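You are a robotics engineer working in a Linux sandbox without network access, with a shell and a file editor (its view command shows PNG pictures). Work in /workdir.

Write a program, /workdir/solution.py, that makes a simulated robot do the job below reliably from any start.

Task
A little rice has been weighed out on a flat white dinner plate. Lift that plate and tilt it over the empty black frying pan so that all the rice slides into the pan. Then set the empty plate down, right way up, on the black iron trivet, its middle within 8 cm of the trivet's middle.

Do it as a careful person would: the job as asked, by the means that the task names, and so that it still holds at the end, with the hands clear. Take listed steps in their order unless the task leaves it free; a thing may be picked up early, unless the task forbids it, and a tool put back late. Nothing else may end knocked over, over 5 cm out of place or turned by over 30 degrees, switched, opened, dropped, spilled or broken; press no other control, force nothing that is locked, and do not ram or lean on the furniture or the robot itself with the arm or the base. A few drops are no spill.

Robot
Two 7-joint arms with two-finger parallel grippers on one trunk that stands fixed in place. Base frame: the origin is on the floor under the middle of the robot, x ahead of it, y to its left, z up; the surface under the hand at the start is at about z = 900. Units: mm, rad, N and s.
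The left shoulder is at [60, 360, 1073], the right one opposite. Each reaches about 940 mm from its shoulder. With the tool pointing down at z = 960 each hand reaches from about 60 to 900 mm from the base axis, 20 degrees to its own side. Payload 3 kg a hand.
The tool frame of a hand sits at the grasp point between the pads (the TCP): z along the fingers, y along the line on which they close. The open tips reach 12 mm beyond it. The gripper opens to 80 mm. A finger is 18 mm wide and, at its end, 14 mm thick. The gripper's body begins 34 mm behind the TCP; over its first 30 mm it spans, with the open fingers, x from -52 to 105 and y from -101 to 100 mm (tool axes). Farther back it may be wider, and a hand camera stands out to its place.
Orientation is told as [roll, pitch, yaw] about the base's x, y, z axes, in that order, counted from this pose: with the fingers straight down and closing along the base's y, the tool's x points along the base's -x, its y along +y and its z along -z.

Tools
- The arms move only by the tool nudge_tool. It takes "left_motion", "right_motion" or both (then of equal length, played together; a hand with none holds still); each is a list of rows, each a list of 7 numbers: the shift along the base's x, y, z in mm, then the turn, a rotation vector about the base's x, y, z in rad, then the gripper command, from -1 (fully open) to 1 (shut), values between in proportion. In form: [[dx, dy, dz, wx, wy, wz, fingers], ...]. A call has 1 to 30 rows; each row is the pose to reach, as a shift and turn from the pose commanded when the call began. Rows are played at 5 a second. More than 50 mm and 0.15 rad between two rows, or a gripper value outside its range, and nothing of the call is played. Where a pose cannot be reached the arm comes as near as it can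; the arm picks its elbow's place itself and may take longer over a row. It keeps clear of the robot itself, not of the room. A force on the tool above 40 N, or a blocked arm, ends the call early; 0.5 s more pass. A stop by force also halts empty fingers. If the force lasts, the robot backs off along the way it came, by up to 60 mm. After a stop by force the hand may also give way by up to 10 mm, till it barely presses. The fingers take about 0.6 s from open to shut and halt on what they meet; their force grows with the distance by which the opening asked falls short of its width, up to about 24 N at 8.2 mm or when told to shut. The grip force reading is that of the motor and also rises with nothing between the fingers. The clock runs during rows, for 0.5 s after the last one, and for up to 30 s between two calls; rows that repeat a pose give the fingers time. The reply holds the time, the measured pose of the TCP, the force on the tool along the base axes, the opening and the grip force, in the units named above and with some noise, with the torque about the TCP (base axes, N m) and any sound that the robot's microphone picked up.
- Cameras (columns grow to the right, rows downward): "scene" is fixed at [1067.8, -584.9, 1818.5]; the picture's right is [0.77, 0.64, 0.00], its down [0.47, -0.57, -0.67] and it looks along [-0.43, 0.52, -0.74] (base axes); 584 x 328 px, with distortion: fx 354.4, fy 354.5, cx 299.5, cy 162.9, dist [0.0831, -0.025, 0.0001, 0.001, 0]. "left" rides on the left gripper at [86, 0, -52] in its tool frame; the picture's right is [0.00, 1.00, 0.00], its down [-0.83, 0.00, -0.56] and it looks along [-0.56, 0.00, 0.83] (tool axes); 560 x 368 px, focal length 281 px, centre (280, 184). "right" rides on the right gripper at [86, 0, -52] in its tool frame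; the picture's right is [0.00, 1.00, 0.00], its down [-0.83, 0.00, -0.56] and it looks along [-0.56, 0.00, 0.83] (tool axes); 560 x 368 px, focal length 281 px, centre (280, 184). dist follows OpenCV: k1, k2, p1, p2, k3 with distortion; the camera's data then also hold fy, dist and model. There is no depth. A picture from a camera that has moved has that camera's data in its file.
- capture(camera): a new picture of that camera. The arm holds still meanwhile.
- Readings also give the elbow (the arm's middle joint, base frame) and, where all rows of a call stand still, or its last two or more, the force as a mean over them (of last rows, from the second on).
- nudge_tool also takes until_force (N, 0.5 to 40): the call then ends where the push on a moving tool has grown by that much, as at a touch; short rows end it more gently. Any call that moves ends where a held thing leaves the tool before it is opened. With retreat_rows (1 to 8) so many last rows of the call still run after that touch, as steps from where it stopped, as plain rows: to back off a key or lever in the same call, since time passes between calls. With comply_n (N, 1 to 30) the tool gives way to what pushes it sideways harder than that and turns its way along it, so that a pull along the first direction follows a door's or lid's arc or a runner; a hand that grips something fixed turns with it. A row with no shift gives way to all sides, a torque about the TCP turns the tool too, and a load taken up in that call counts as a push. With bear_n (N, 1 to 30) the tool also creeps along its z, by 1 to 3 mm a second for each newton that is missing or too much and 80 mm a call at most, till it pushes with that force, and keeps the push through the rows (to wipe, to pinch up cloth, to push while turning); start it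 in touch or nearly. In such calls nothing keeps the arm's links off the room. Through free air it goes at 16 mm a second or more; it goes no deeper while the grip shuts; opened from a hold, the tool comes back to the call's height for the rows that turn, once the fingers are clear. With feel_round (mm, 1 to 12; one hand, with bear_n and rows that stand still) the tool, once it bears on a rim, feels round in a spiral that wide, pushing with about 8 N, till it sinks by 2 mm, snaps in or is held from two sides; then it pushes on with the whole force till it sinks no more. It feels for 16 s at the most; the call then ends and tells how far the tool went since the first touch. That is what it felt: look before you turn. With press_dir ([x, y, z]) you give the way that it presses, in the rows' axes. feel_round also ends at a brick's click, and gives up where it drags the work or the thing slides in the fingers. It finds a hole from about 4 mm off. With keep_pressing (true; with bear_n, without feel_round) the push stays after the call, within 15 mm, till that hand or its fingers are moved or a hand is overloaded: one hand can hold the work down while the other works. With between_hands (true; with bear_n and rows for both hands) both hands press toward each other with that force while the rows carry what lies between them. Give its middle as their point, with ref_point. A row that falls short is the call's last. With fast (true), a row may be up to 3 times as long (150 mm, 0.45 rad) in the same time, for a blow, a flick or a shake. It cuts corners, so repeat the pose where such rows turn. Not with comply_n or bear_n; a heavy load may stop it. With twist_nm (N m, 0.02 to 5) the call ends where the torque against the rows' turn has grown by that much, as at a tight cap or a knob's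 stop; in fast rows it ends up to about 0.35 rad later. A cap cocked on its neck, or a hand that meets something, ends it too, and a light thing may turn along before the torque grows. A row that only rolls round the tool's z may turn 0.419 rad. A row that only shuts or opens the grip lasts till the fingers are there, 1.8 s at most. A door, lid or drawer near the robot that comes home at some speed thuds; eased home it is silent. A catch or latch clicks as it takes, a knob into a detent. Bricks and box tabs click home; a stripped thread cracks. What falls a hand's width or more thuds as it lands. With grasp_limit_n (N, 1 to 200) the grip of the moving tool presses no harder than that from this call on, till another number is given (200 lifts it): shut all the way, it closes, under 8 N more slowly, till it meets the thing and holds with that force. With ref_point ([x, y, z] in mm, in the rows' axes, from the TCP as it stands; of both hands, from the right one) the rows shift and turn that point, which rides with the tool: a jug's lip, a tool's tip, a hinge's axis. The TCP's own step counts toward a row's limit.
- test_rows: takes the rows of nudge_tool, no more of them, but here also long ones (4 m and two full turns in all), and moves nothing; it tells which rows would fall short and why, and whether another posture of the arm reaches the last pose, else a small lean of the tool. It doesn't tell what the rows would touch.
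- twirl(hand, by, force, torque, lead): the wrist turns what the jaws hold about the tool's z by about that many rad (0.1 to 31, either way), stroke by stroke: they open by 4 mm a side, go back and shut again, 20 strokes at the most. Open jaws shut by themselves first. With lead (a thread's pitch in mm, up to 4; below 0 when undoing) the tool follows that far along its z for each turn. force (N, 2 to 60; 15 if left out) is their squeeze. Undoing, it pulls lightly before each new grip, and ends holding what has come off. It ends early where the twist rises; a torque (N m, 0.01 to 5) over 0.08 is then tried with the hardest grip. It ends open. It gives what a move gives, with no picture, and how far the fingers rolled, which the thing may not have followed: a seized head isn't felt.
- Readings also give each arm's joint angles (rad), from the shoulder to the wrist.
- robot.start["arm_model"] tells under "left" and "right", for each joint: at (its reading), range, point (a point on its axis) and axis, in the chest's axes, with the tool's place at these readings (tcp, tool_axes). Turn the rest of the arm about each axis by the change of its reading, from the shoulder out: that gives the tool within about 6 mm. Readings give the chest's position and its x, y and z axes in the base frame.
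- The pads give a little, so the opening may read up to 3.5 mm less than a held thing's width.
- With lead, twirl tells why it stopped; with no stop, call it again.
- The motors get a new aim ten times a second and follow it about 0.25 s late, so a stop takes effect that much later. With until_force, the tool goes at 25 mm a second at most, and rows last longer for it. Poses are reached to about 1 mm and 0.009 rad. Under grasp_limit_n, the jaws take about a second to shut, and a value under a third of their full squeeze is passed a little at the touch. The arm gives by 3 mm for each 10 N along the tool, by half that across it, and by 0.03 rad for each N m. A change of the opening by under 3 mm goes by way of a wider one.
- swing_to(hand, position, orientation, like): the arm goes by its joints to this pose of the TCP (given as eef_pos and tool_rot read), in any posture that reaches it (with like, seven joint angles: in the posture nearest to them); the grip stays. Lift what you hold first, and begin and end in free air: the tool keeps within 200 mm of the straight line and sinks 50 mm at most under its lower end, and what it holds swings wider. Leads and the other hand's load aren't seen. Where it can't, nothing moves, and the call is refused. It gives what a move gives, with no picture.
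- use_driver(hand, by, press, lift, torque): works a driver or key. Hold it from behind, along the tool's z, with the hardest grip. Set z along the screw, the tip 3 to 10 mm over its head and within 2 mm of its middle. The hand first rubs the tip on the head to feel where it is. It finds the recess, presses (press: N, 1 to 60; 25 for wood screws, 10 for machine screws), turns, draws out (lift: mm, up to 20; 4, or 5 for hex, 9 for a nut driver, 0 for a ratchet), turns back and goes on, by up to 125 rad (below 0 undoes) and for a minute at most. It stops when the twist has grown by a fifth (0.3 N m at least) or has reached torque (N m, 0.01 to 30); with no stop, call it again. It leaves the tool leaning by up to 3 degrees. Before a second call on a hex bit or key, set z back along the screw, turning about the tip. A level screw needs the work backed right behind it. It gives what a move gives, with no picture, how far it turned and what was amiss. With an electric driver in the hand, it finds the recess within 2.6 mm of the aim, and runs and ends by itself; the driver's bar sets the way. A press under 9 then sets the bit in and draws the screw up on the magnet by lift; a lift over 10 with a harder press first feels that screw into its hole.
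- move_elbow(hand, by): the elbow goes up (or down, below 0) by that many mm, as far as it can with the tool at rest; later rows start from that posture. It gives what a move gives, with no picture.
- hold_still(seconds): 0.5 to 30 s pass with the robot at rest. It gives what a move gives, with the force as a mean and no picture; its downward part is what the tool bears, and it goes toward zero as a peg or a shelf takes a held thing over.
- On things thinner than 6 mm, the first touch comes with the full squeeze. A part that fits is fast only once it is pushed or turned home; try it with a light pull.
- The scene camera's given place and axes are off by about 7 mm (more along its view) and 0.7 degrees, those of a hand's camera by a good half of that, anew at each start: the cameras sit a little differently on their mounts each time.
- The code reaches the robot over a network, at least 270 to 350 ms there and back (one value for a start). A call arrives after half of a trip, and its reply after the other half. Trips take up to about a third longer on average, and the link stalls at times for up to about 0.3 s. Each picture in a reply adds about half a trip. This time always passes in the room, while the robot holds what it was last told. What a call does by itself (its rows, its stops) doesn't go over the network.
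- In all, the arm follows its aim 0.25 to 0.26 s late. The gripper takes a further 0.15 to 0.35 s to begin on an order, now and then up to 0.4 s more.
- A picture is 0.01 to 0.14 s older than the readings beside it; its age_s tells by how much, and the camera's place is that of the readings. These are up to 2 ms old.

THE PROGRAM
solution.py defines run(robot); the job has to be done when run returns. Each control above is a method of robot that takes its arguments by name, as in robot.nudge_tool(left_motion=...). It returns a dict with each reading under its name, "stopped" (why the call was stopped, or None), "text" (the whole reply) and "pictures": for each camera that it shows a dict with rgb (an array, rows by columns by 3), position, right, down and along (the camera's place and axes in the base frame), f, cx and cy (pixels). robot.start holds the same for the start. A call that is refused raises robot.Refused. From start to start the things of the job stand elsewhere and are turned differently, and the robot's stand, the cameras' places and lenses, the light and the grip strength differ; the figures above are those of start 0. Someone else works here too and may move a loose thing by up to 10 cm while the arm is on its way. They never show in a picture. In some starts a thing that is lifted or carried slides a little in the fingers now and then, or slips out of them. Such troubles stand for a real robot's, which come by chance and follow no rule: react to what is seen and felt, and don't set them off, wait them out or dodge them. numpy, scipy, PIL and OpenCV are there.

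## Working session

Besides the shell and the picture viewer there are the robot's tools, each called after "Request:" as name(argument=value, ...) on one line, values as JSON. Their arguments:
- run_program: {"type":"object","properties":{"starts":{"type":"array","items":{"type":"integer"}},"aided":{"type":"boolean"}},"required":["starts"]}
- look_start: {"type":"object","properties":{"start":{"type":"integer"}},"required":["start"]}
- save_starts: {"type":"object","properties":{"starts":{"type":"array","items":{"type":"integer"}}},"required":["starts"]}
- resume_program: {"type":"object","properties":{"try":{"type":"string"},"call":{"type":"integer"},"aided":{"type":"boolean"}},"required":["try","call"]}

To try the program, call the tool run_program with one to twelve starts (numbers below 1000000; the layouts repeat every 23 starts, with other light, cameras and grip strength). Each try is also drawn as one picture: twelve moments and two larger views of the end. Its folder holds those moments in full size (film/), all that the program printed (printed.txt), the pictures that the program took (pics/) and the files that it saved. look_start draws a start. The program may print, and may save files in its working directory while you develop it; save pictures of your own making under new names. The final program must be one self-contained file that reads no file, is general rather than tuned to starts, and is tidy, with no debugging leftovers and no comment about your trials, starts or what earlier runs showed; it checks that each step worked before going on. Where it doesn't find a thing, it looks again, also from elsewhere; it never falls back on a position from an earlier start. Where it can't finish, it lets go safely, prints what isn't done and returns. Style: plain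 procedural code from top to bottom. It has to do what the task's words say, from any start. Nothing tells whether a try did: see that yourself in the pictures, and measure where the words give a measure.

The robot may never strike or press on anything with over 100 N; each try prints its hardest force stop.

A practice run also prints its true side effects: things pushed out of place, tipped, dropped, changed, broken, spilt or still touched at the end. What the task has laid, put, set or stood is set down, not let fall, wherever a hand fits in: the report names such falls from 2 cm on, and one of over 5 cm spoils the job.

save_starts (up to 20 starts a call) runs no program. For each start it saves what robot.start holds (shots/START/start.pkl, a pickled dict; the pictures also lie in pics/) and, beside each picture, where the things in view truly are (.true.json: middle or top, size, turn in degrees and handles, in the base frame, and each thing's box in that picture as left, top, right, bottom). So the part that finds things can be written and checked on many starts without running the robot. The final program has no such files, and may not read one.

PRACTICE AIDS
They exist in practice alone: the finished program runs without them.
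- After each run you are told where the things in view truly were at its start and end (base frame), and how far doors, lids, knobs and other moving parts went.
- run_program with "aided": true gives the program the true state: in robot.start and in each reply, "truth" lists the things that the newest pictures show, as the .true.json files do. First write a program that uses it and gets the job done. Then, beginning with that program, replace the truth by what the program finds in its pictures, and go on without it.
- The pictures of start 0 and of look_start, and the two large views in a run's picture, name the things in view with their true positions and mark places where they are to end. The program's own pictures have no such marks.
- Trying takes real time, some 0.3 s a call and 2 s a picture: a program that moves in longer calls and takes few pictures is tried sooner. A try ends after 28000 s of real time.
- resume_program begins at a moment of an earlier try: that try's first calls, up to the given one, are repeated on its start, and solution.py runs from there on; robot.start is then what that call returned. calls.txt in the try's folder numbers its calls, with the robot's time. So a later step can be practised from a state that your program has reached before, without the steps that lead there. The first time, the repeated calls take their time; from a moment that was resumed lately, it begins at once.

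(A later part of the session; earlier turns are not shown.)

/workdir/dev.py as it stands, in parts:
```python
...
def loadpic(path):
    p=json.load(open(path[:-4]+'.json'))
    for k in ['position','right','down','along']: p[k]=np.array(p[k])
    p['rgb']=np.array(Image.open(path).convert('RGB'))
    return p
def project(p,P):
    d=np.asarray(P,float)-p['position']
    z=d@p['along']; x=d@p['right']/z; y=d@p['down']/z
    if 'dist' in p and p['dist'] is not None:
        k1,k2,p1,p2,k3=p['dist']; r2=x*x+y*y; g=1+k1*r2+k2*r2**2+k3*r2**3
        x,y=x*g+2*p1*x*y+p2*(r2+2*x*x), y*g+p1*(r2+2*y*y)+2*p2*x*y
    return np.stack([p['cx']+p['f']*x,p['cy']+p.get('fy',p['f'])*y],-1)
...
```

```bash
cd /workdir; cat > lib0.py <<'E'
import numpy as np
from scipy.spatial.transform import Rotation as Rot
np.set_printoptions(precision=2,suppress=True,linewidth=200)
R0=np.diag([-1.,1,-1])
Z=np.array([0,0,1.])
S={}
def pose(r,h): return np.array(r[h+'_eef_pos']),Rot.from_euler('xyz',r[h+'_tool_rot']).as_matrix()@R0
def rpy(R): return Rot.from_matrix(R@R0).as_euler('xyz').tolist()
def toolR(az,pitch,side=-1):
    z=np.array([np.cos(az)*np.cos(pitch),np.sin(az)*np.cos(pitch),-np.sin(pitch)])
    x=side*np.array([-np.sin(az),np.cos(az),0])
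    return np.stack([x,np.cross(z,x),z],1)
def init(robot):
    for h in('left','right'): S[h]=pose(robot.start,h); S[h+'g']=-1.
def rep(tag,r,h='left'):
    p,R=pose(r,h)
    print(tag,'t',r['clock'],'p',p,'pitch',round(np.degrees(-np.arcsin(R[2,2])),1),'F',r[h+'_ft_force'],'T',r[h+'_ft_torque'],'w',r[h+'_grip_width'],r[h+'_gripper_force'],'q',np.array(r[h+'_joint angles']),'stop',r['stopped'],list(r.get('pictures',{})))
    extra=[l for l in r['text'].split('\n') if not l.startswith(('left_','right_','chest','clock'))]
    if extra: print('      ',extra)
def swing(robot,h,p,R,like=None):
    kw={} if like is None else {'like':list(like)}
    r=robot.swing_to(hand=h,position=list(map(float,p)),orientation=rpy(R),**kw); S[h]=(np.array(p,float),R); rep('swing',r,h); return r
def path(p0,R0_,way,step,turn):
    out=[]
    for p,R in way:
        w=Rot.from_matrix(R@R0_.T).as_rotvec()
        n=int(max(1,np.ceil(np.linalg.norm(p-p0)/step),np.ceil(np.linalg.norm(w)/turn)))
        for k in range(1,n+1): out.append((p0+(p-p0)*k/n,Rot.from_rotvec(w*k/n).as_matrix()@R0_))
        p0,R0_=p,R
    return out
def rows(h,ps,g):
    p0,Rc=S[h]
    return [[*map(float,p-p0),*map(float,Rot.from_matrix(R@Rc.T).as_rotvec()),float(g)] for p,R in ps]
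def go(robot,h,way,g=None,step=30,turn=0.1,tag='go',hold=0,**kw):
    if g is not None: S[h+'g']=g
    ps=path(*S[h],way,step,turn); ps+=[ps[-1]]*hold
    for k in range(0,len(ps),30):
        r=robot.nudge_tool(**{h+'_motion':rows(h,ps[k:k+30],S[h+'g'])},**kw)
        S[h]=ps[k:k+30][-1]
        if r['stopped']: S[h]=pose(r,h); break
    rep(tag,r,h)
    return r
def truth(r):
    th={t['name']:t for t in r['truth']}
    return th
def G(w): return 1-w/40
E
cat > e1.py <<'E'
def run(robot):
    init(robot)
    print(robot.start['truth'])
    o=np.array([663,115,0.]); az=np.radians(-45); n=np.array([np.cos(az),np.sin(az),0]); u=np.cross(Z,n)
    R=toolR(az,0.2)
    swing(robot,'left',o-200*n+1080*Z,R,like=[0.08,0.18,0.07,2.51,2.38,1.,-1.27])
    robot.capture(camera='left');robot.capture(camera='scene')
    R=toolR(az,0.)
    go(robot,'left',[(o-200*n+930*Z,R)])
    r=robot.capture(camera='left'); print(r['text']); print(r.keys())
    robot.capture(camera='scene');robot.capture(camera='right')
    go(robot,'left',[(o-200*n+60*u+928*Z,R)])
    robot.capture(camera='left')
    go(robot,'left',[(o-170*n+100*u+928*Z,R)])
    robot.capture(camera='left')
    go(robot,'left',[(o-170*n+938*Z,toolR(az,0.2))],g=G(20))
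    robot.capture(camera='left')
    ps=[(o-170*n+1050*Z,toolR(az,0.2)),(np.array([400,-60,1100.]),toolR(az,0.2))]+[(np.array([400,-60,1100.+k*10]),toolR(az,0.2+.15*k)) for k in range(10)]
    r=robot.test_rows(left_motion=rows('left',ps,0)); print(r)
E
cat lib0.py e1.py > solution.py
```

```text
(no output)
```

Request:
run_program(starts=[0], aided=true)

```text
start 0: the program ran to its end; ended at 15 s after 14 calls; force stops 0; side effects: none; picture: runs/003_start0/film.png
truly, at the start (base frame, mm): dinner plate middle [663.0, 115.0, 930.0], turned -135.0 degrees; frying pan middle [543.0, -246.0, 943.0], turned -45.0 degrees; trivet top [870.0, 347.0, 918.0], turned 92.0 degrees; kitchen scale middle [651.0, 127.0, 909.0], turned -135.0 degrees
truly, at the end (base frame, mm): dinner plate middle [663.0, 115.0, 930.0], turned -135.0 degrees; frying pan middle [543.0, -246.0, 943.0], turned -45.0 degrees; trivet top [870.0, 347.0, 918.0], turned 92.0 degrees; kitchen scale tare button middle [551.0, 149.0, 919.0], slid to -0.0 (shut 0.0, open 2.0); kitchen scale middle [651.0, 127.0, 909.0], turned -135.0 degrees; trivet middle [870.0, 347.0, 909.0], turned 92.0 degrees; chilli middle [785.0, -106.0, 939.0], turned 25.0 degrees; left crockery cupboard door middle [628.0, 219.0, 511.0], turned to 0.0 degrees (shut 0.0, open 108.0)
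truly, parts that move: kitchen scale tare button slides from 0 (shut) to 2 (open) mm: -0 at the start, -0 to -0 on the way, -0 at the end; left crockery cupboard door turns from 0 (shut) to 108 (open) degrees: 0 at the start, 0 to 0 on the way, 0 at the end
.0]}]
swing t 3.7 p [ 521.7  256.8 1080.5] pitch 11.6 F [1.0, 0.5, -0.3] T [-0.02, 0.02, 0.02] w 80.2 0.0 q [ 0.01 -0.39  0.02  2.74  2.06  0.87 -0.86] stop None []
go t 6.9 p [521.6 255.5 930. ] pitch -0.0 F [0.1, -0.2, -0.3] T [0.0, -0.01, 0.01] w 80.2 0.0 q [-0.04  0.17 -0.06  2.73  2.24  1.43 -1.38] stop None []
       ["left joints allow a turn about the tool's z of: [2.269, -3.491]"]
taken
dict_keys(['stopped', 'text', 'taken', 'truth', 'pictures'])
go t 10.1 p [565.  299.  927.5] pitch 0.2 F [0.1, 0.4, 0.3] T [0.02, -0.01, -0.02] w 80.2 0.0 q [-0.09  0.26 -0.11  2.59  2.14  1.43 -1.31] stop None []
       ["left joints allow a turn about the tool's z of: [2.269, -3.316]"]
go t 11.8 p [613.1 306.7 928.3] pitch 0.2 F [0.4, 0.0, 0.3] T [-0.01, 0.02, 0.01] w 80.2 0.0 q [-0.09  0.34 -0.1   2.44  2.15  1.4  -1.25] stop None []
       ["left joints allow a turn about the tool's z of: [2.443, -3.316]"]
go t 14.1 p [543.2 235.9 938.2] pitch 11.6 F [0.3, 0.3, 0.0] T [-0.01, -0.01, -0.04] w 20.0 0.0 q [ 0.04  0.07 -0.    2.66  2.29  1.08 -1.26] stop None []
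       ["left joints allow a turn about the tool's z of: [2.269, -3.316]"]
{'stopped': None, 'text': 'every row is in reach', 'every row is in reach': '', 'truth': [{'name': 'dinner plate', 'centre': [663.0, 115.0, 930.0], 'size': [270.0, 266.0, 25.0], 'yaw': -135.0, 'tilt': 0, 'foot_top_z': [918.0, 943.0]}, {'name': 'frying pan', 'centre': [543.0, -246.0, 943.0], 'size': [456.0, 280.0, 86.0], 'yaw': -45.0, 'tilt': 0, 'foot_top_z': [900.0, 986.0], 'handles': [[656.0, -359.0, 964.0]]}, {'name': 'trivet', 'top': [870.0, 347.0, 918.0], 'size': [122.0, 122.0], 'yaw': 92.0}, {'name': 'kitchen scale tare button', 'centre': [551.0, 149.0, 919.0], 'handles': [[551.0, 149.0, 921.0]], 'moves': 'slides', 'axis': [0.0, 0.0, -1.0], 'now': -0.0, 'shut_open': [0.0, 2.0]}, {'name': 'kitchen scale', 'centre': [651.0, 127.0, 909.0], 'size': [170.0, 220.0, 18.0], 'yaw': -135.0, 'tilt': 0, 'foot_top_z': [900.0, 918.0]}, {'name': 'trivet', 'centre': [870.0, 347.0, 909.0], 'size': [180.0, 180.0, 18.0], 'yaw': 92.0, 'tilt': 0, 'foot_top_z': [900.0, 918.0]}, {'name': 'chilli', 'centre': [785.0, -106.0, 939.0], 'size': [123.0, 18.0, 18.0], 'yaw': 25.0, 'tilt': 0, 'foot_top_z': [930.0, 948.0]}, {'name': 'left crockery cupboard door', 'centre': [628.0, 219.0, 511.0], 'handles': [[480.0, 138.0, 747.0]], 'moves': 'turns', 'axis': [0.0, 0.0, -1.0], 'pivot': [762.0, 366.0, 509.0], 'now': 0.0, 'shut_open': [0.0, 108.0]}], 'pictures': {}}
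```

```bash
cd /workdir; ls -R runs/003_start0; cat runs/003_start0/calls.txt; cat > mont.py <<'E'
import sys,glob
from PIL import Image,ImageDraw
def mont(fs,out,cols=3,sc=1.0):
    W=Image.new('RGB',(int(584*sc)*cols,int(368*sc)*((len(fs)+cols-1)//cols)))
    for j,f in enumerate(fs):
        im=Image.open(f).convert('RGB'); im=im.resize((int(im.width*sc),int(im.height*sc)),Image.BICUBIC); ImageDraw.Draw(im).text((5,5),f[-28:],fill='yellow')
        W.paste(im,(int(584*sc)*(j%cols),int(368*sc)*(j//cols)))
    W.save(out)
if __name__=='__main__': mont(sys.argv[3:],'/workdir/m0.png',int(sys.argv[1]),float(sys.argv[2]))
E
python3 mont.py 3 1 runs/003_start0/pics/*.png
```

```text
runs/003_start0:
calls.txt
film
film.png
pics
printed.txt
solution.py

runs/003_start0/film:
00_0s.png
01_0s.png
02_5s.png
03_5s.png
04_5s.png
05_8s.png
06_8s.png
07_14s.png
08_14s.png
09_14s.png
10_15s.png
11_15s.png

runs/003_start0/pics:
000_left.json
000_left.png
000_right.json
000_right.png
000_scene.json
000_scene.png
002_left.json
002_left.png
003_scene.json
003_scene.png
005_left.json
005_left.png
006_scene.json
006_scene.png
007_right.json
007_right.png
009_left.json
009_left.png
011_left.json
011_left.png
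014_left.json
014_left.png
1 3.7 s swing_to
2 4.1 s capture
3 4.8 s capture
4 6.9 s nudge_tool
5 7.3 s capture
6 7.8 s capture
7 8.4 s capture
8 10.1 s nudge_tool
9 10.4 s capture
10 11.8 s nudge_tool
11 12.2 s capture
12 14.1 s nudge_tool
13 14.5 s capture
14 15.0 s test_rows
```

View /workdir/m0.png

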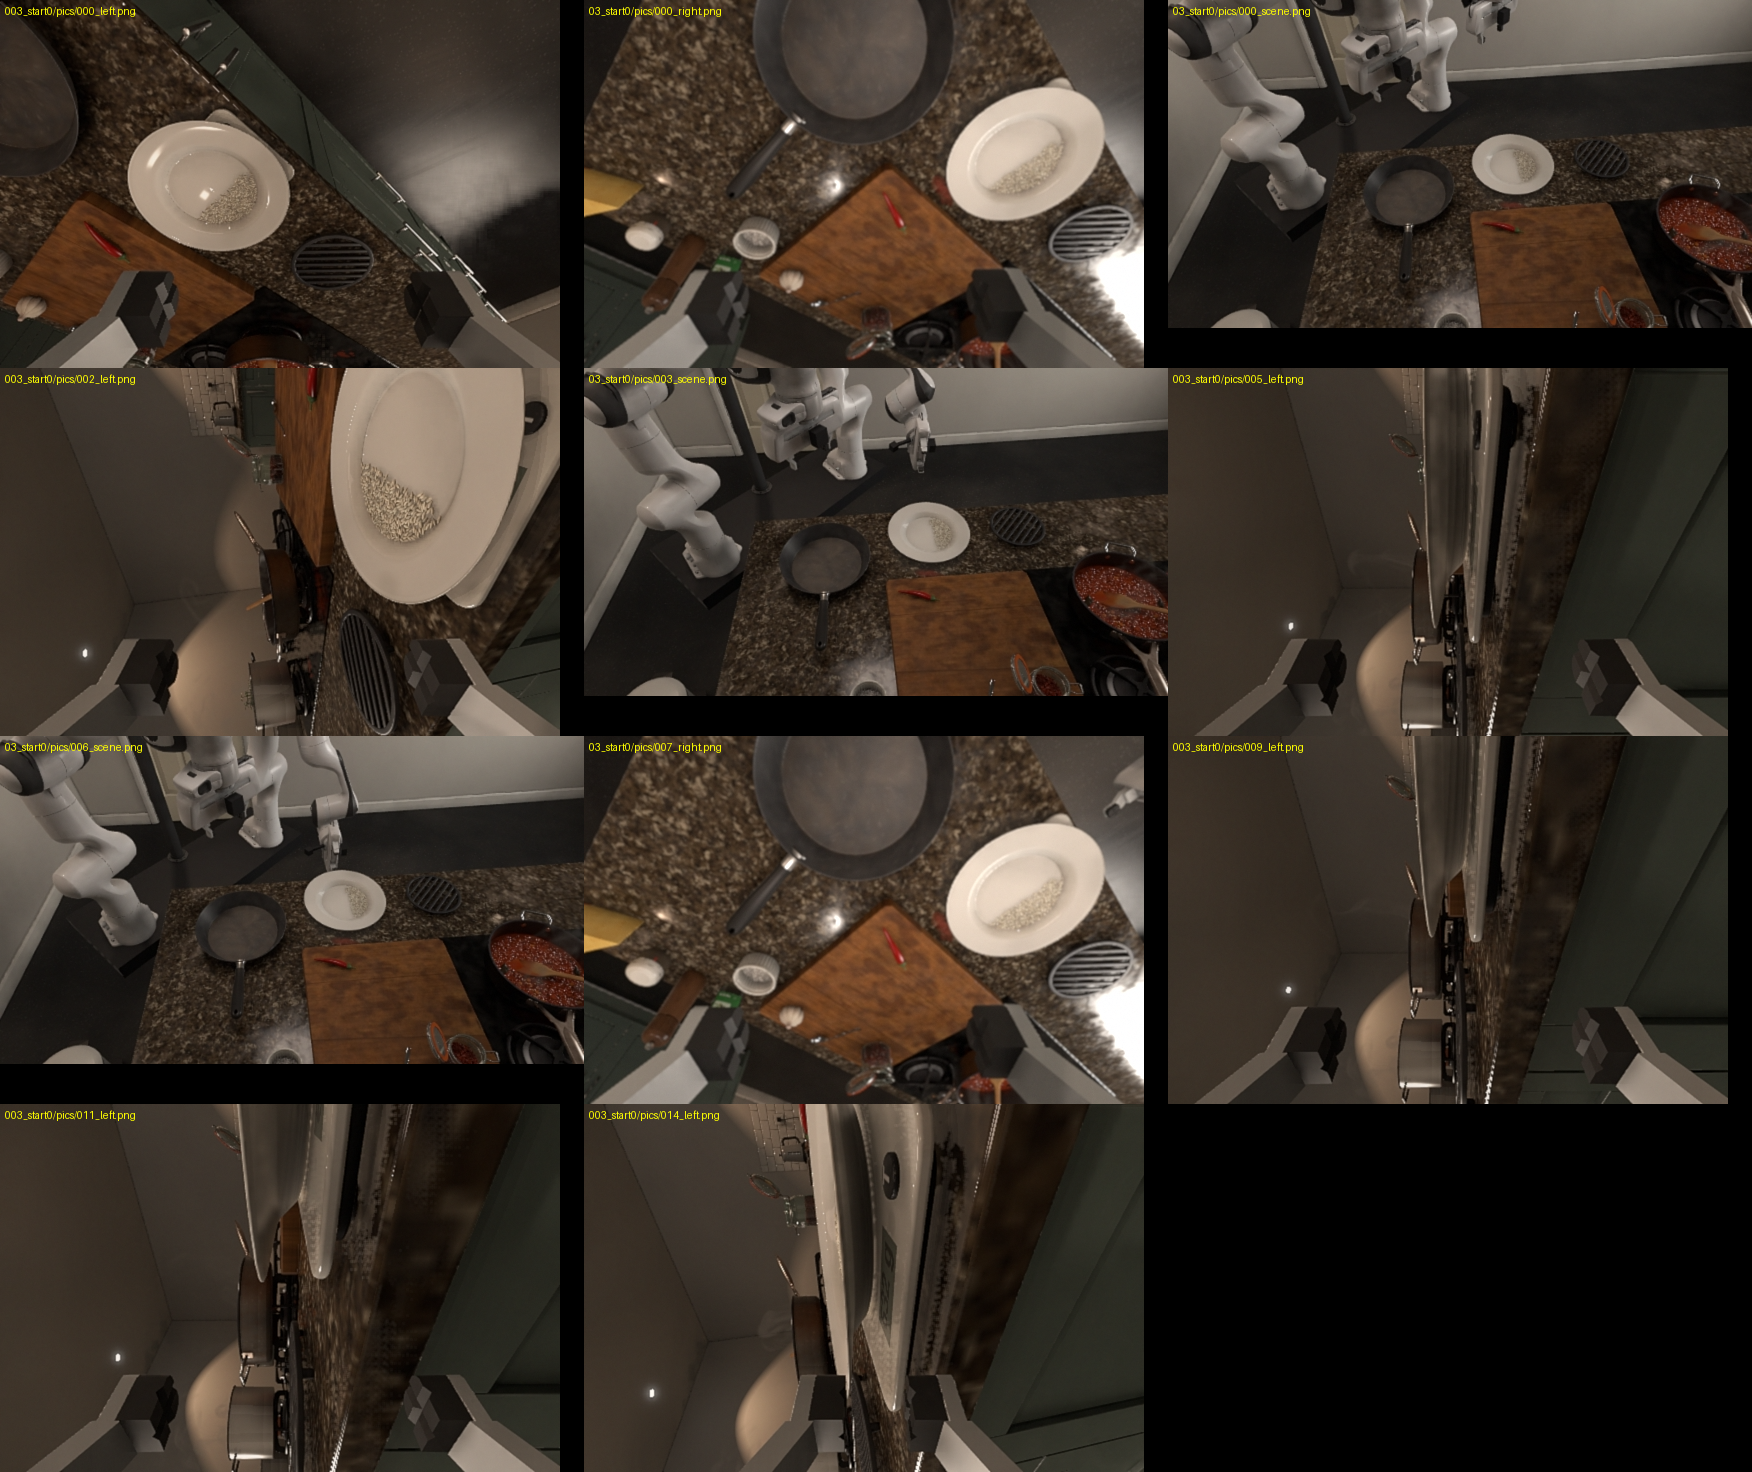

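```bash
cd /workdir; cat > p1.py <<'E'
from dev import *
o=np.array([663,115,0.]); ims=[]
for k in ['005','009','011']:
    p=loadpic(f'runs/003_start0/pics/{k}_left.png')
    d=o-p['position']; d[2]=0; D=np.linalg.norm(d); d/=D; t=np.cross([0,0,1],d)
    r,z=np.meshgrid(np.arange(40,150,.1),np.arange(952,908,-.1))
    # tangent points of circles of radius r
    P=o+(r*np.sqrt(1-(r/D)**2))[...,None]*t-(r*r/D)[...,None]*d+z[...,None]*np.array([0,0,1])
    q=project(p,P).astype(np.float32)
    im=cv2.remap(p['rgb'],q[...,0],q[...,1],cv2.INTER_CUBIC); im=np.clip(255*(im/160)**.7,0,255).astype(np.uint8)
    for x in range(40,150,10): cv2.line(im,((x-40)*10,0),((x-40)*10,440),(0,120,0)); cv2.putText(im,str(x),((x-40)*10+2,12),0,.45,(255,255,0))
    for y in range(910,952,5): cv2.line(im,(0,(952-y)*10),(1100,(952-y)*10),(0,120,0)); cv2.putText(im,str(y),(2,(952-y)*10),0,.45,(255,255,0))
    ims.append(im)
Image.fromarray(np.vstack(ims)).save('m0.png')
Image.open('runs/003_start0/pics/014_left.png').resize((1680,1104),Image.BICUBIC).point(lambda v:min(255,int(255*(v/200)**.7))).save('m1.png')
E
python3 p1.py
```

```text
(no output)
```

View /workdir/m0.png

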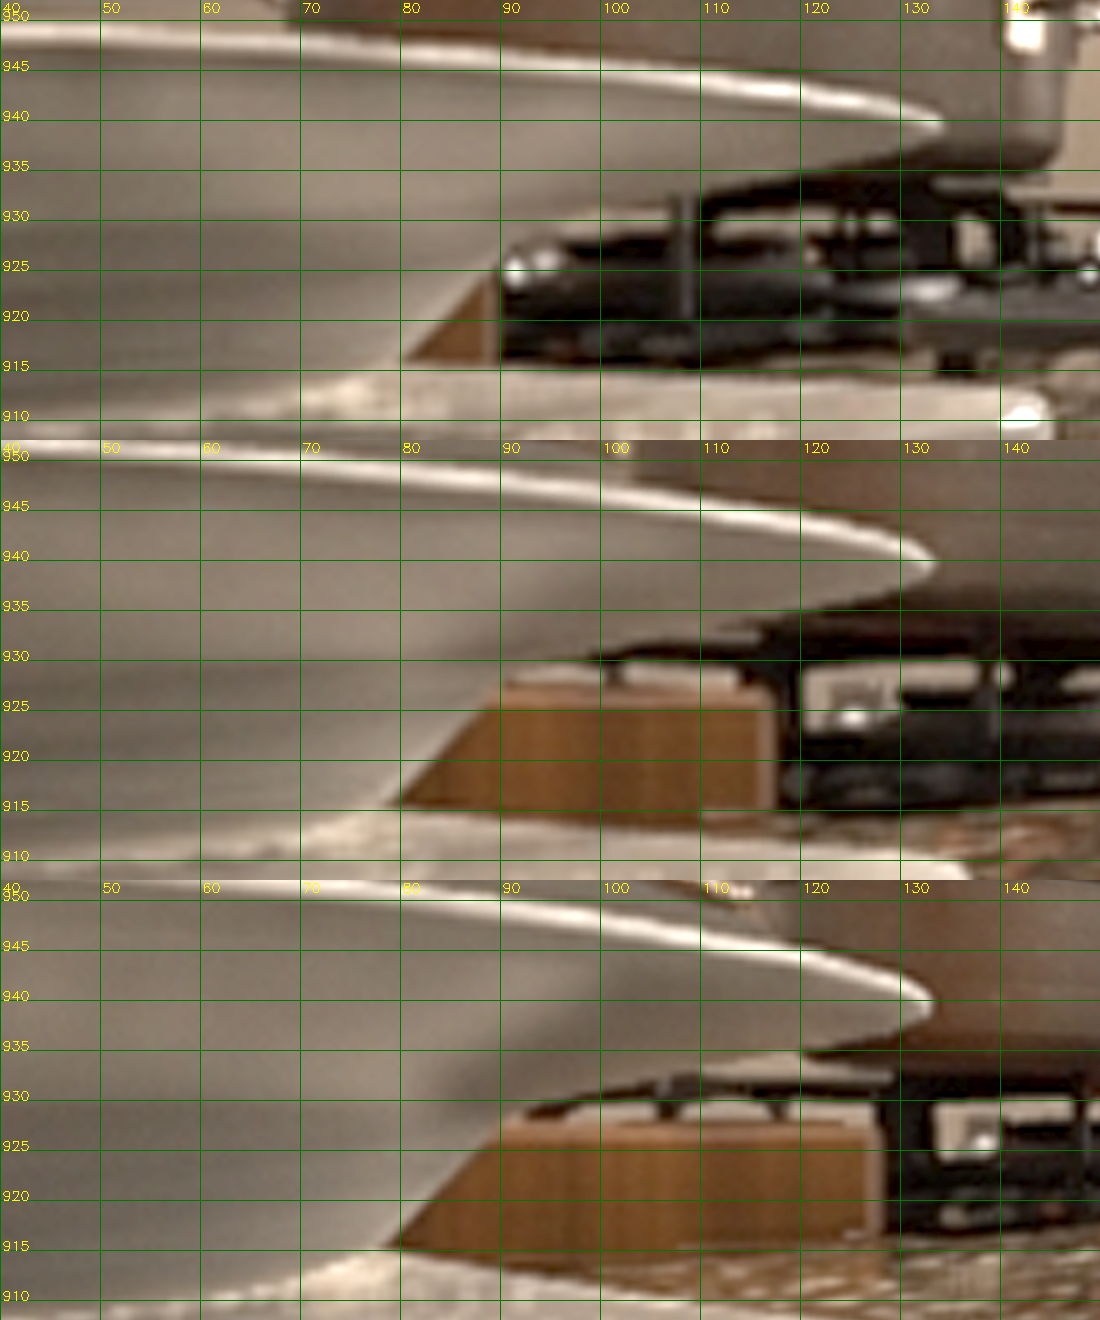

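View /workdir/m1.png

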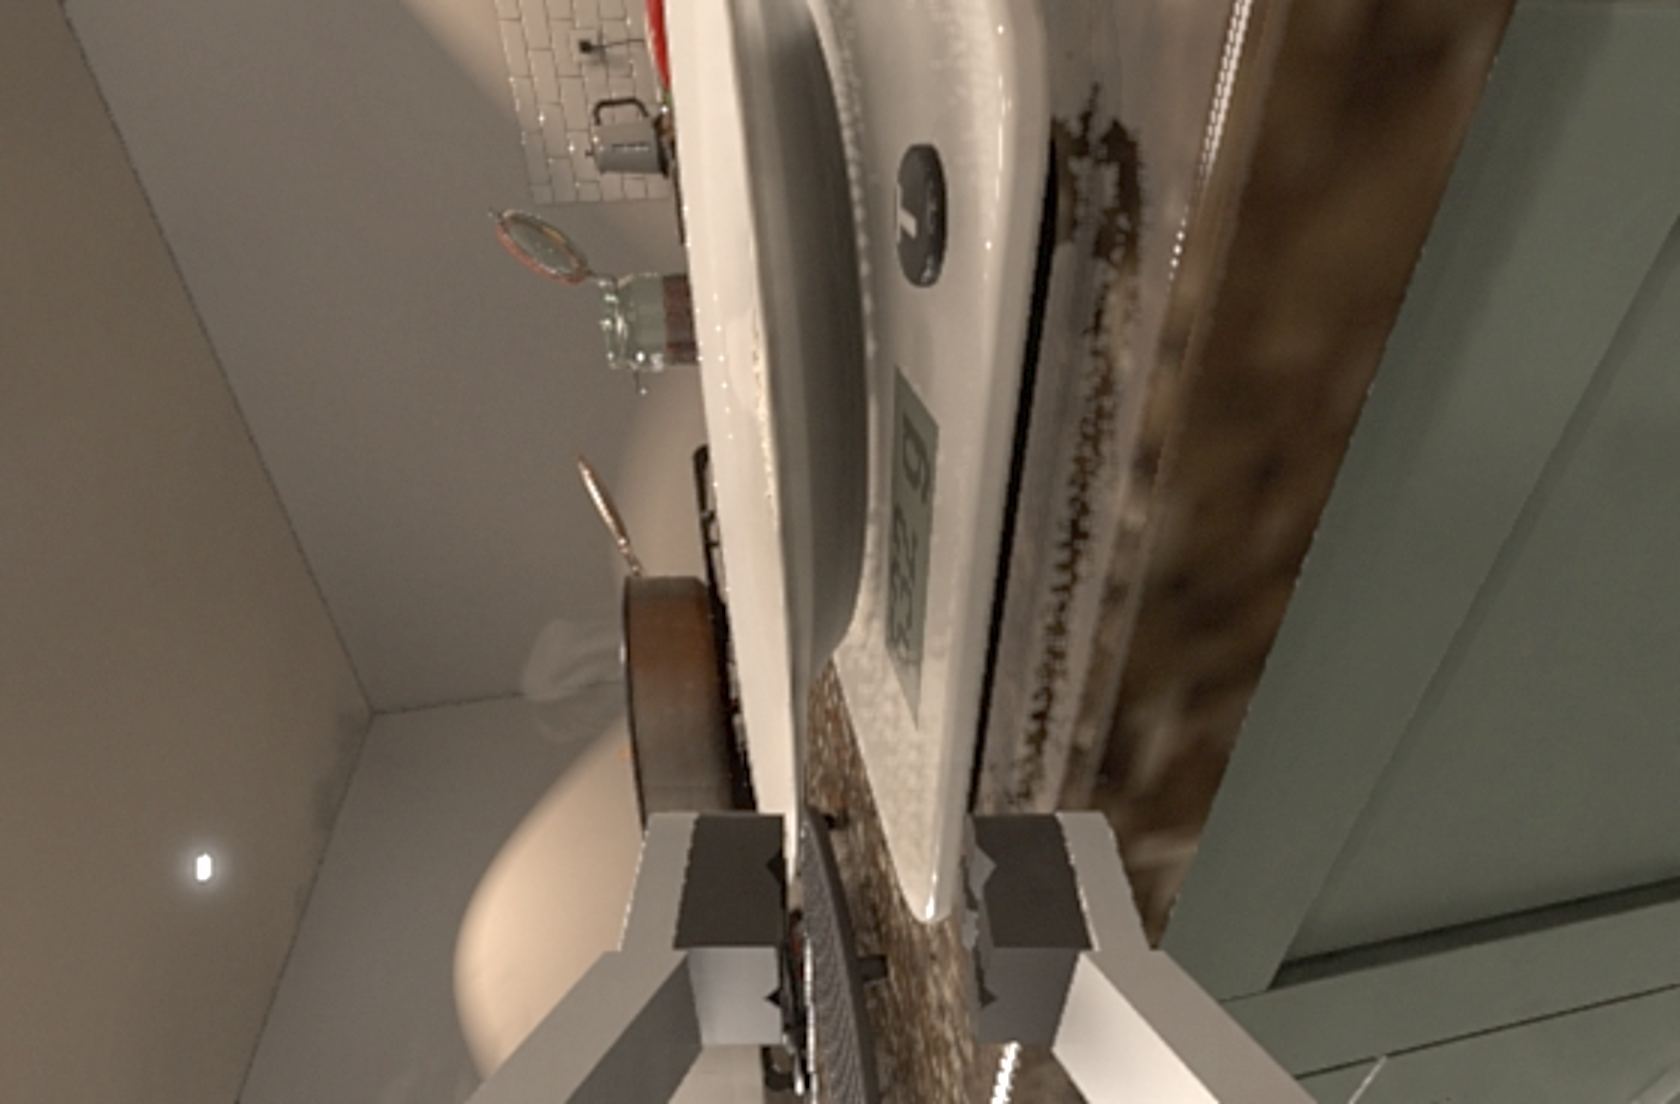

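```bash
cd /workdir; cat > e2.py <<'E'
def plate(r):
    for t in r['truth']:
        if t['name']=='dinner plate': print('    plate',t['centre'],t['tilt'],t['yaw'],t['foot_top_z'])
def run(robot):
    init(robot)
    o=np.array([663,115,0.]); az=np.radians(-45); n=np.array([np.cos(az),np.sin(az),0]); u=np.cross(Z,n)
    R=toolR(az,0.21)
    swing(robot,'left',o-200*n+1080*Z,R,like=[0.08,0.18,0.07,2.51,2.38,1.,-1.27])
    g=o-113*n+942.5*Z
    go(robot,'left',[(g-50*R[:,2],R)],g=G(16))
    robot.capture(camera='left')
    go(robot,'left',[(g-20*R[:,2],R)],step=5,until_force=4,hold=2)
    for k in range(3,-1,-1):
        go(robot,'left',[(g-5*k*R[:,2],R)],step=5,until_force=4,hold=3)
    plate(robot.capture(camera='left'))
    go(robot,'left',[(g,R)],g=1,hold=4)
    plate(robot.capture(camera='left'))
    for k in (5,10,20,40,80):
        go(robot,'left',[(g+k*Z,R)],step=4,hold=3)
        plate(robot.capture(camera='left'))
    rep('hold',robot.hold_still(seconds=5))
    plate(robot.capture(camera='scene'))
    plate(robot.capture(camera='right'))
E
cat lib0.py e2.py > solution.py
```

```text
(no output)
```

Request:
run_program(starts=[0], aided=true)

```text
start 0: the program ran to its end; ended at 41 s after 24 calls; force stops 0; side effects: dinner plate is still touched; picture: runs/004_start0/film.png
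truly, at the start (base frame, mm): dinner plate middle [663.0, 115.0, 930.0], turned -135.0 degrees; frying pan middle [543.0, -246.0, 943.0], turned -45.0 degrees; trivet top [870.0, 347.0, 918.0], turned 92.0 degrees; kitchen scale middle [651.0, 127.0, 909.0], turned -135.0 degrees
truly, at the end (base frame, mm): dinner plate middle [657.0, 121.0, 972.0], turned -135.0 degrees; frying pan middle [543.0, -246.0, 943.0], turned -45.0 degrees; trivet top [870.0, 347.0, 918.0], turned 92.0 degrees; kitchen scale tare button middle [551.0, 149.0, 919.0], slid to -0.0 (shut 0.0, open 2.0); kitchen scale middle [651.0, 127.0, 909.0], turned -135.0 degrees; trivet middle [870.0, 347.0, 909.0], turned 92.0 degrees; chilli middle [785.0, -106.0, 939.0], turned 25.0 degrees
truly, parts that move: left crockery cupboard door turns from 0 (shut) to 108 (open) degrees: 0 at the start, 0 to 0 on the way, 0 at the end; kitchen scale tare button slides from 0 (shut) to 2 (open) mm: -0 at the start, -0 to -0 on the way, -0 at the end
5 p [580.1 198.4 943.9] pitch 11.8 F [0.0, 0.0, 0.8] T [-0.03, -0.02, 0.02] w 16.0 0.0 q [ 0.07  0.14  0.06  2.53  2.36  1.   -1.25] stop None []
       ["left joints allow a turn about the tool's z of: [2.269, -3.316]"]
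go t 16.4 p [583.4 194.9 942.4] pitch 11.8 F [-0.3, -0.1, 0.4] T [-0.02, 0.02, -0.02] w 16.0 0.1 q [ 0.08  0.15  0.07  2.52  2.37  1.   -1.25] stop None []
       ["left joints allow a turn about the tool's z of: [2.269, -3.316]"]
    plate [663.0, 115.0, 930.0] 0 -135.0 [918.0, 943.0]
go t 19.0 p [583.2 195.  942. ] pitch 11.9 F [-0.6, 0.3, 0.1] T [-0.04, 0.05, 0.0] w 2.7 24.1 q [ 0.08  0.15  0.07  2.52  2.37  1.   -1.25] stop None []
       ["left joints allow a turn about the tool's z of: [2.269, -3.316]"]
    plate [663.0, 114.0, 932.0] 1 -135.0 [917.0, 946.0]
go t 21.4 p [583.4 194.8 947.8] pitch 12.1 F [0.2, 0.2, -2.4] T [0.07, 0.05, -0.02] w 2.7 24.0 q [ 0.08  0.14  0.07  2.52  2.37  0.98 -1.24] stop None []
       ["left joints allow a turn about the tool's z of: [2.443, -3.316]"]
    plate [663.0, 114.0, 934.0] 3 -135.0 [915.0, 952.0]
go t 23.9 p [583.5 194.6 951.5] pitch 12.3 F [0.4, -0.4, -3.8] T [0.1, 0.18, 0.01] w 2.7 24.3 q [ 0.08  0.13  0.07  2.52  2.36  0.97 -1.23] stop None []
       ["left joints allow a turn about the tool's z of: [2.443, -3.316]"]
    plate [664.0, 114.0, 936.0] 4 -135.0 [914.0, 957.0]
go t 26.5 p [583.9 194.6 962.3] pitch 12.2 F [-0.4, -0.3, -5.4] T [0.3, 0.34, -0.03] w 3.7 24.0 q [ 0.08  0.1   0.07  2.52  2.35  0.96 -1.21] stop None []
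       ["left joints allow a turn about the tool's z of: [2.443, -3.316]"]
    plate [663.0, 115.0, 940.0] 7 -135.0 [911.0, 969.0]
go t 29.6 p [582.4 194.8 982. ] pitch 12.3 F [0.0, 0.0, -5.4] T [0.36, 0.38, -0.01] w 5.6 24.0 q [ 0.08  0.04  0.07  2.53  2.34  0.92 -1.17] stop None []
       ["left joints allow a turn about the tool's z of: [2.443, -3.142]"]
    plate [660.0, 117.0, 947.0] 13 -135.0 [904.0, 991.0]
go t 33.6 p [ 583.1  194.7 1021.5] pitch 12.0 F [-0.9, -0.2, -6.6] T [0.45, 0.43, 0.02] w 8.2 24.1 q [ 0.09 -0.05  0.08  2.53  2.3   0.86 -1.07] stop None []
       ["left joints allow a turn about the tool's z of: [2.443, -3.142]"]
    plate [657.0, 121.0, 973.0] 21 -135.0 [912.0, 1033.0]
hold t 40.0 p [ 583.1  194.7 1021.5] pitch 12.0 F [0.2, -0.8, -6.6] T [0.43, 0.45, -0.02] w 8.3 24.2 q [ 0.09 -0.05  0.08  2.53  2.3   0.86 -1.07] stop None []
    plate [657.0, 121.0, 972.0] 21 -135.0 [912.0, 1033.0]
    plate [657.0, 121.0, 972.0] 21 -135.0 [912.0, 1033.0]
```

```bash
cd /workdir; d=$(ls -d runs/* | tail -1); cat $d/printed.txt | grep -v allow; python3 mont.py 3 1 $(ls $d/pics/*.png | tail -n +4)
```

```text
swing t 3.7 p [ 521.8  256.9 1079.8] pitch 11.8 F [1.1, 0.6, -0.4] T [-0.03, 0.02, 0.01] w 80.2 0.0 q [ 0.03 -0.39  0.01  2.74  2.06  0.86 -0.87] stop None []
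go t 5.8 p [548.9 228.3 951.8] pitch 11.8 F [-0.9, -0.4, -0.3] T [-0.01, 0.0, 0.01] w 16.0 0.0 q [ 0.04  0.04  0.03  2.65  2.29  1.04 -1.23] stop None []
go t 8.8 p [569.1 208.3 947.1] pitch 11.8 F [0.1, 0.0, -0.1] T [0.01, -0.01, -0.03] w 16.0 0.1 q [ 0.06  0.11  0.05  2.57  2.34  1.02 -1.25] stop None []
go t 10.8 p [572.  205.5 945.8] pitch 11.8 F [0.2, -0.7, 0.9] T [0.04, 0.01, 0.0] w 16.0 0.0 q [ 0.07  0.12  0.05  2.56  2.35  1.01 -1.25] stop None []
go t 12.6 p [576.3 201.8 945.1] pitch 11.8 F [0.3, -0.2, -0.7] T [-0.03, -0.01, 0.03] w 16.0 0.0 q [ 0.07  0.13  0.06  2.55  2.35  1.01 -1.25] stop None []
go t 14.5 p [580.1 198.4 943.9] pitch 11.8 F [0.0, 0.0, 0.8] T [-0.03, -0.02, 0.02] w 16.0 0.0 q [ 0.07  0.14  0.06  2.53  2.36  1.   -1.25] stop None []
go t 16.4 p [583.4 194.9 942.4] pitch 11.8 F [-0.3, -0.1, 0.4] T [-0.02, 0.02, -0.02] w 16.0 0.1 q [ 0.08  0.15  0.07  2.52  2.37  1.   -1.25] stop None []
    plate [663.0, 115.0, 930.0] 0 -135.0 [918.0, 943.0]
go t 19.0 p [583.2 195.  942. ] pitch 11.9 F [-0.6, 0.3, 0.1] T [-0.04, 0.05, 0.0] w 2.7 24.1 q [ 0.08  0.15  0.07  2.52  2.37  1.   -1.25] stop None []
    plate [663.0, 114.0, 932.0] 1 -135.0 [917.0, 946.0]
go t 21.4 p [583.4 194.8 947.8] pitch 12.1 F [0.2, 0.2, -2.4] T [0.07, 0.05, -0.02] w 2.7 24.0 q [ 0.08  0.14  0.07  2.52  2.37  0.98 -1.24] stop None []
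    plate [663.0, 114.0, 934.0] 3 -135.0 [915.0, 952.0]
go t 23.9 p [583.5 194.6 951.5] pitch 12.3 F [0.4, -0.4, -3.8] T [0.1, 0.18, 0.01] w 2.7 24.3 q [ 0.08  0.13  0.07  2.52  2.36  0.97 -1.23] stop None []
    plate [664.0, 114.0, 936.0] 4 -135.0 [914.0, 957.0]
go t 26.5 p [583.9 194.6 962.3] pitch 12.2 F [-0.4, -0.3, -5.4] T [0.3, 0.34, -0.03] w 3.7 24.0 q [ 0.08  0.1   0.07  2.52  2.35  0.96 -1.21] stop None []
    plate [663.0, 115.0, 940.0] 7 -135.0 [911.0, 969.0]
go t 29.6 p [582.4 194.8 982. ] pitch 12.3 F [0.0, 0.0, -5.4] T [0.36, 0.38, -0.01] w 5.6 24.0 q [ 0.08  0.04  0.07  2.53  2.34  0.92 -1.17] stop None []
    plate [660.0, 117.0, 947.0] 13 -135.0 [904.0, 991.0]
go t 33.6 p [ 583.1  194.7 1021.5] pitch 12.0 F [-0.9, -0.2, -6.6] T [0.45, 0.43, 0.02] w 8.2 24.1 q [ 0.09 -0.05  0.08  2.53  2.3   0.86 -1.07] stop None []
    plate [657.0, 121.0, 973.0] 21 -135.0 [912.0, 1033.0]
hold t 40.0 p [ 583.1  194.7 1021.5] pitch 12.0 F [0.2, -0.8, -6.6] T [0.43, 0.45, -0.02] w 8.3 24.2 q [ 0.09 -0.05  0.08  2.53  2.3   0.86 -1.07] stop None []
    plate [657.0, 121.0, 972.0] 21 -135.0 [912.0, 1033.0]
    plate [657.0, 121.0, 972.0] 21 -135.0 [912.0, 1033.0]
```

View /workdir/m0.png

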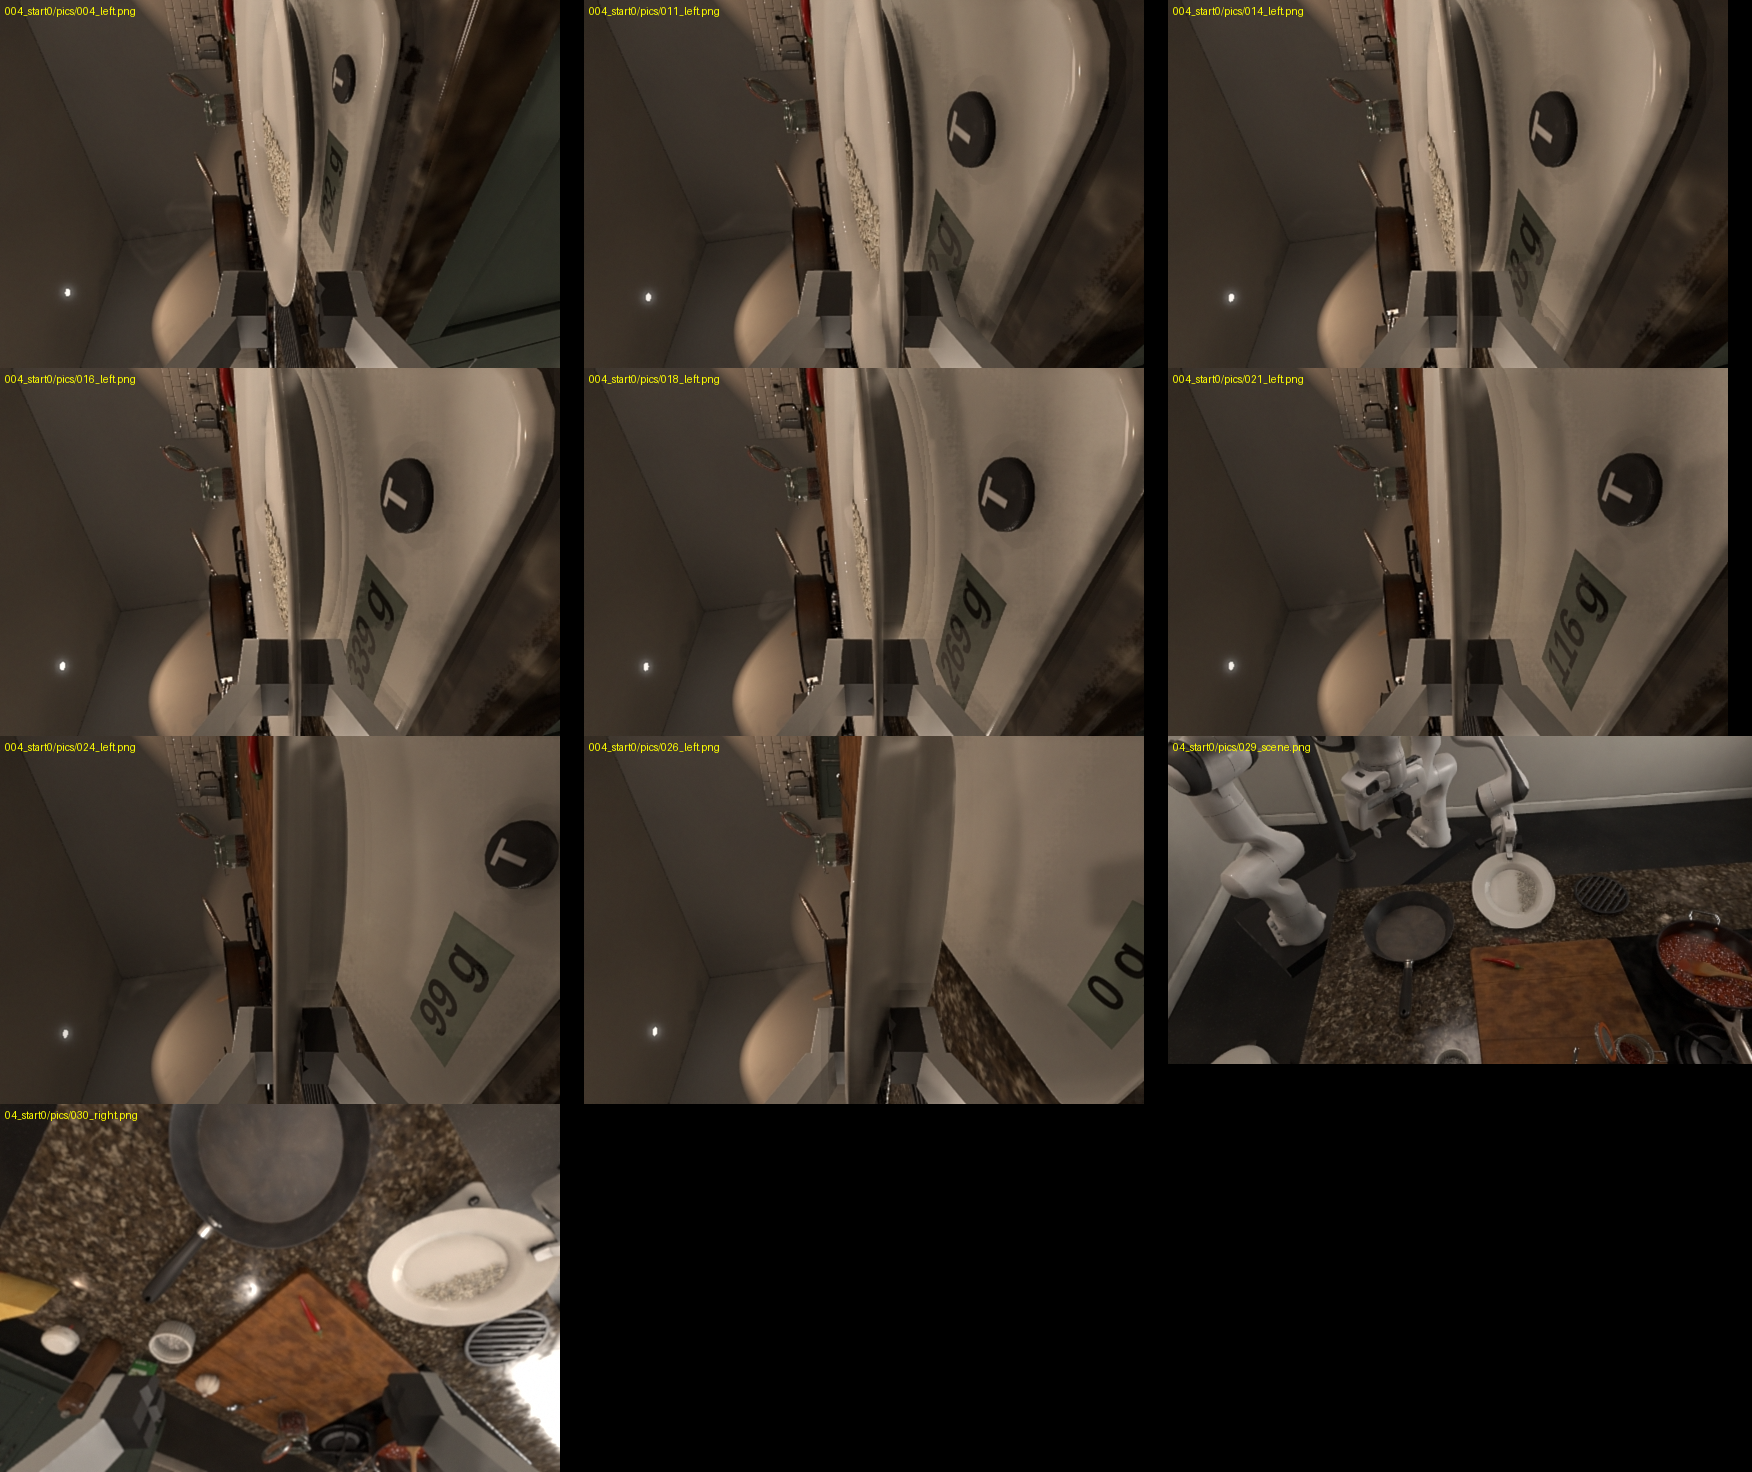

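```bash
cd /workdir; cat >> lib0.py <<'E'
def plate(r):
    for t in r['truth']:
        if t['name']=='dinner plate': print('    plate',t['centre'],t['tilt'],t['yaw'],t['foot_top_z'])
def camR(along,down):
    # tool axes that give the hand camera this view
    a=np.array(along,float); a/=np.linalg.norm(a); d=np.array(down,float); d-=a*(d@a); d/=np.linalg.norm(d); r=np.cross(d,a)
    C=np.array([[0,1,0],[-.8272,0,-.562],[-.562,0,.8272]]).T
    return Rot.from_matrix(np.stack([r,d,a],1)@C.T).as_matrix()
def camT(pos,target,down):
    R=camR(np.array(target)-pos,down); return np.array(pos)-R@[86,0,-52],R
E
cat > e3.py <<'E'
def run(robot):
    init(robot)
    o=np.array([663,115,0.]); az=np.radians(-45); n=np.array([np.cos(az),np.sin(az),0]); u=np.cross(Z,n)
    R=toolR(az,0.21)
    swing(robot,'left',o-200*n+1080*Z,R,like=[0.08,0.18,0.07,2.51,2.38,1.,-1.27])
    g=o-113*n+942.5*Z
    go(robot,'left',[(g-50*R[:,2],R)],g=G(16))
    go(robot,'left',[(g,R)],step=5,until_force=4,hold=2)
    go(robot,'left',[(g,R)],g=1,hold=2)
    d=-34*n+14*u
    go(robot,'left',[(g+d,R)],step=4,hold=2)
    plate(robot.capture(camera='left'))
    go(robot,'left',[(g+d-2*Z,R)],g=G(20),hold=2)
    plate(robot.capture(camera='left'))
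    g=g+d+11*R[:,2]-1*Z
    go(robot,'left',[(g,R)],step=4,until_force=3,hold=2)
    plate(robot.capture(camera='left'))
    go(robot,'left',[(g,R)],g=1,hold=2)
    plate(robot.capture(camera='left'))
    for k in (10,20,40,80):
        go(robot,'left',[(g+k*Z,R)],step=4,hold=3)
        plate(robot.capture(camera='left'))
    R=toolR(az,0.1)
    go(robot,'left',[(g+200*Z,R)],step=10,turn=.02,hold=3)
    plate(robot.capture(camera='scene'))
    t=g+200*Z
    swing(robot,'right',*camT(t-190*u+90*n+25*Z,t,(u-n*.47)*0-Z)) if 0 else None
    p,Rr=camT(t-190*u+70*n+20*Z,t,n)
    try: swing(robot,'right',p,Rr)
    except robot.Refused as e: print(e)
    plate(robot.capture(camera='right'))
E
cat lib0.py e3.py > solution.py
```

```text
(no output)
```

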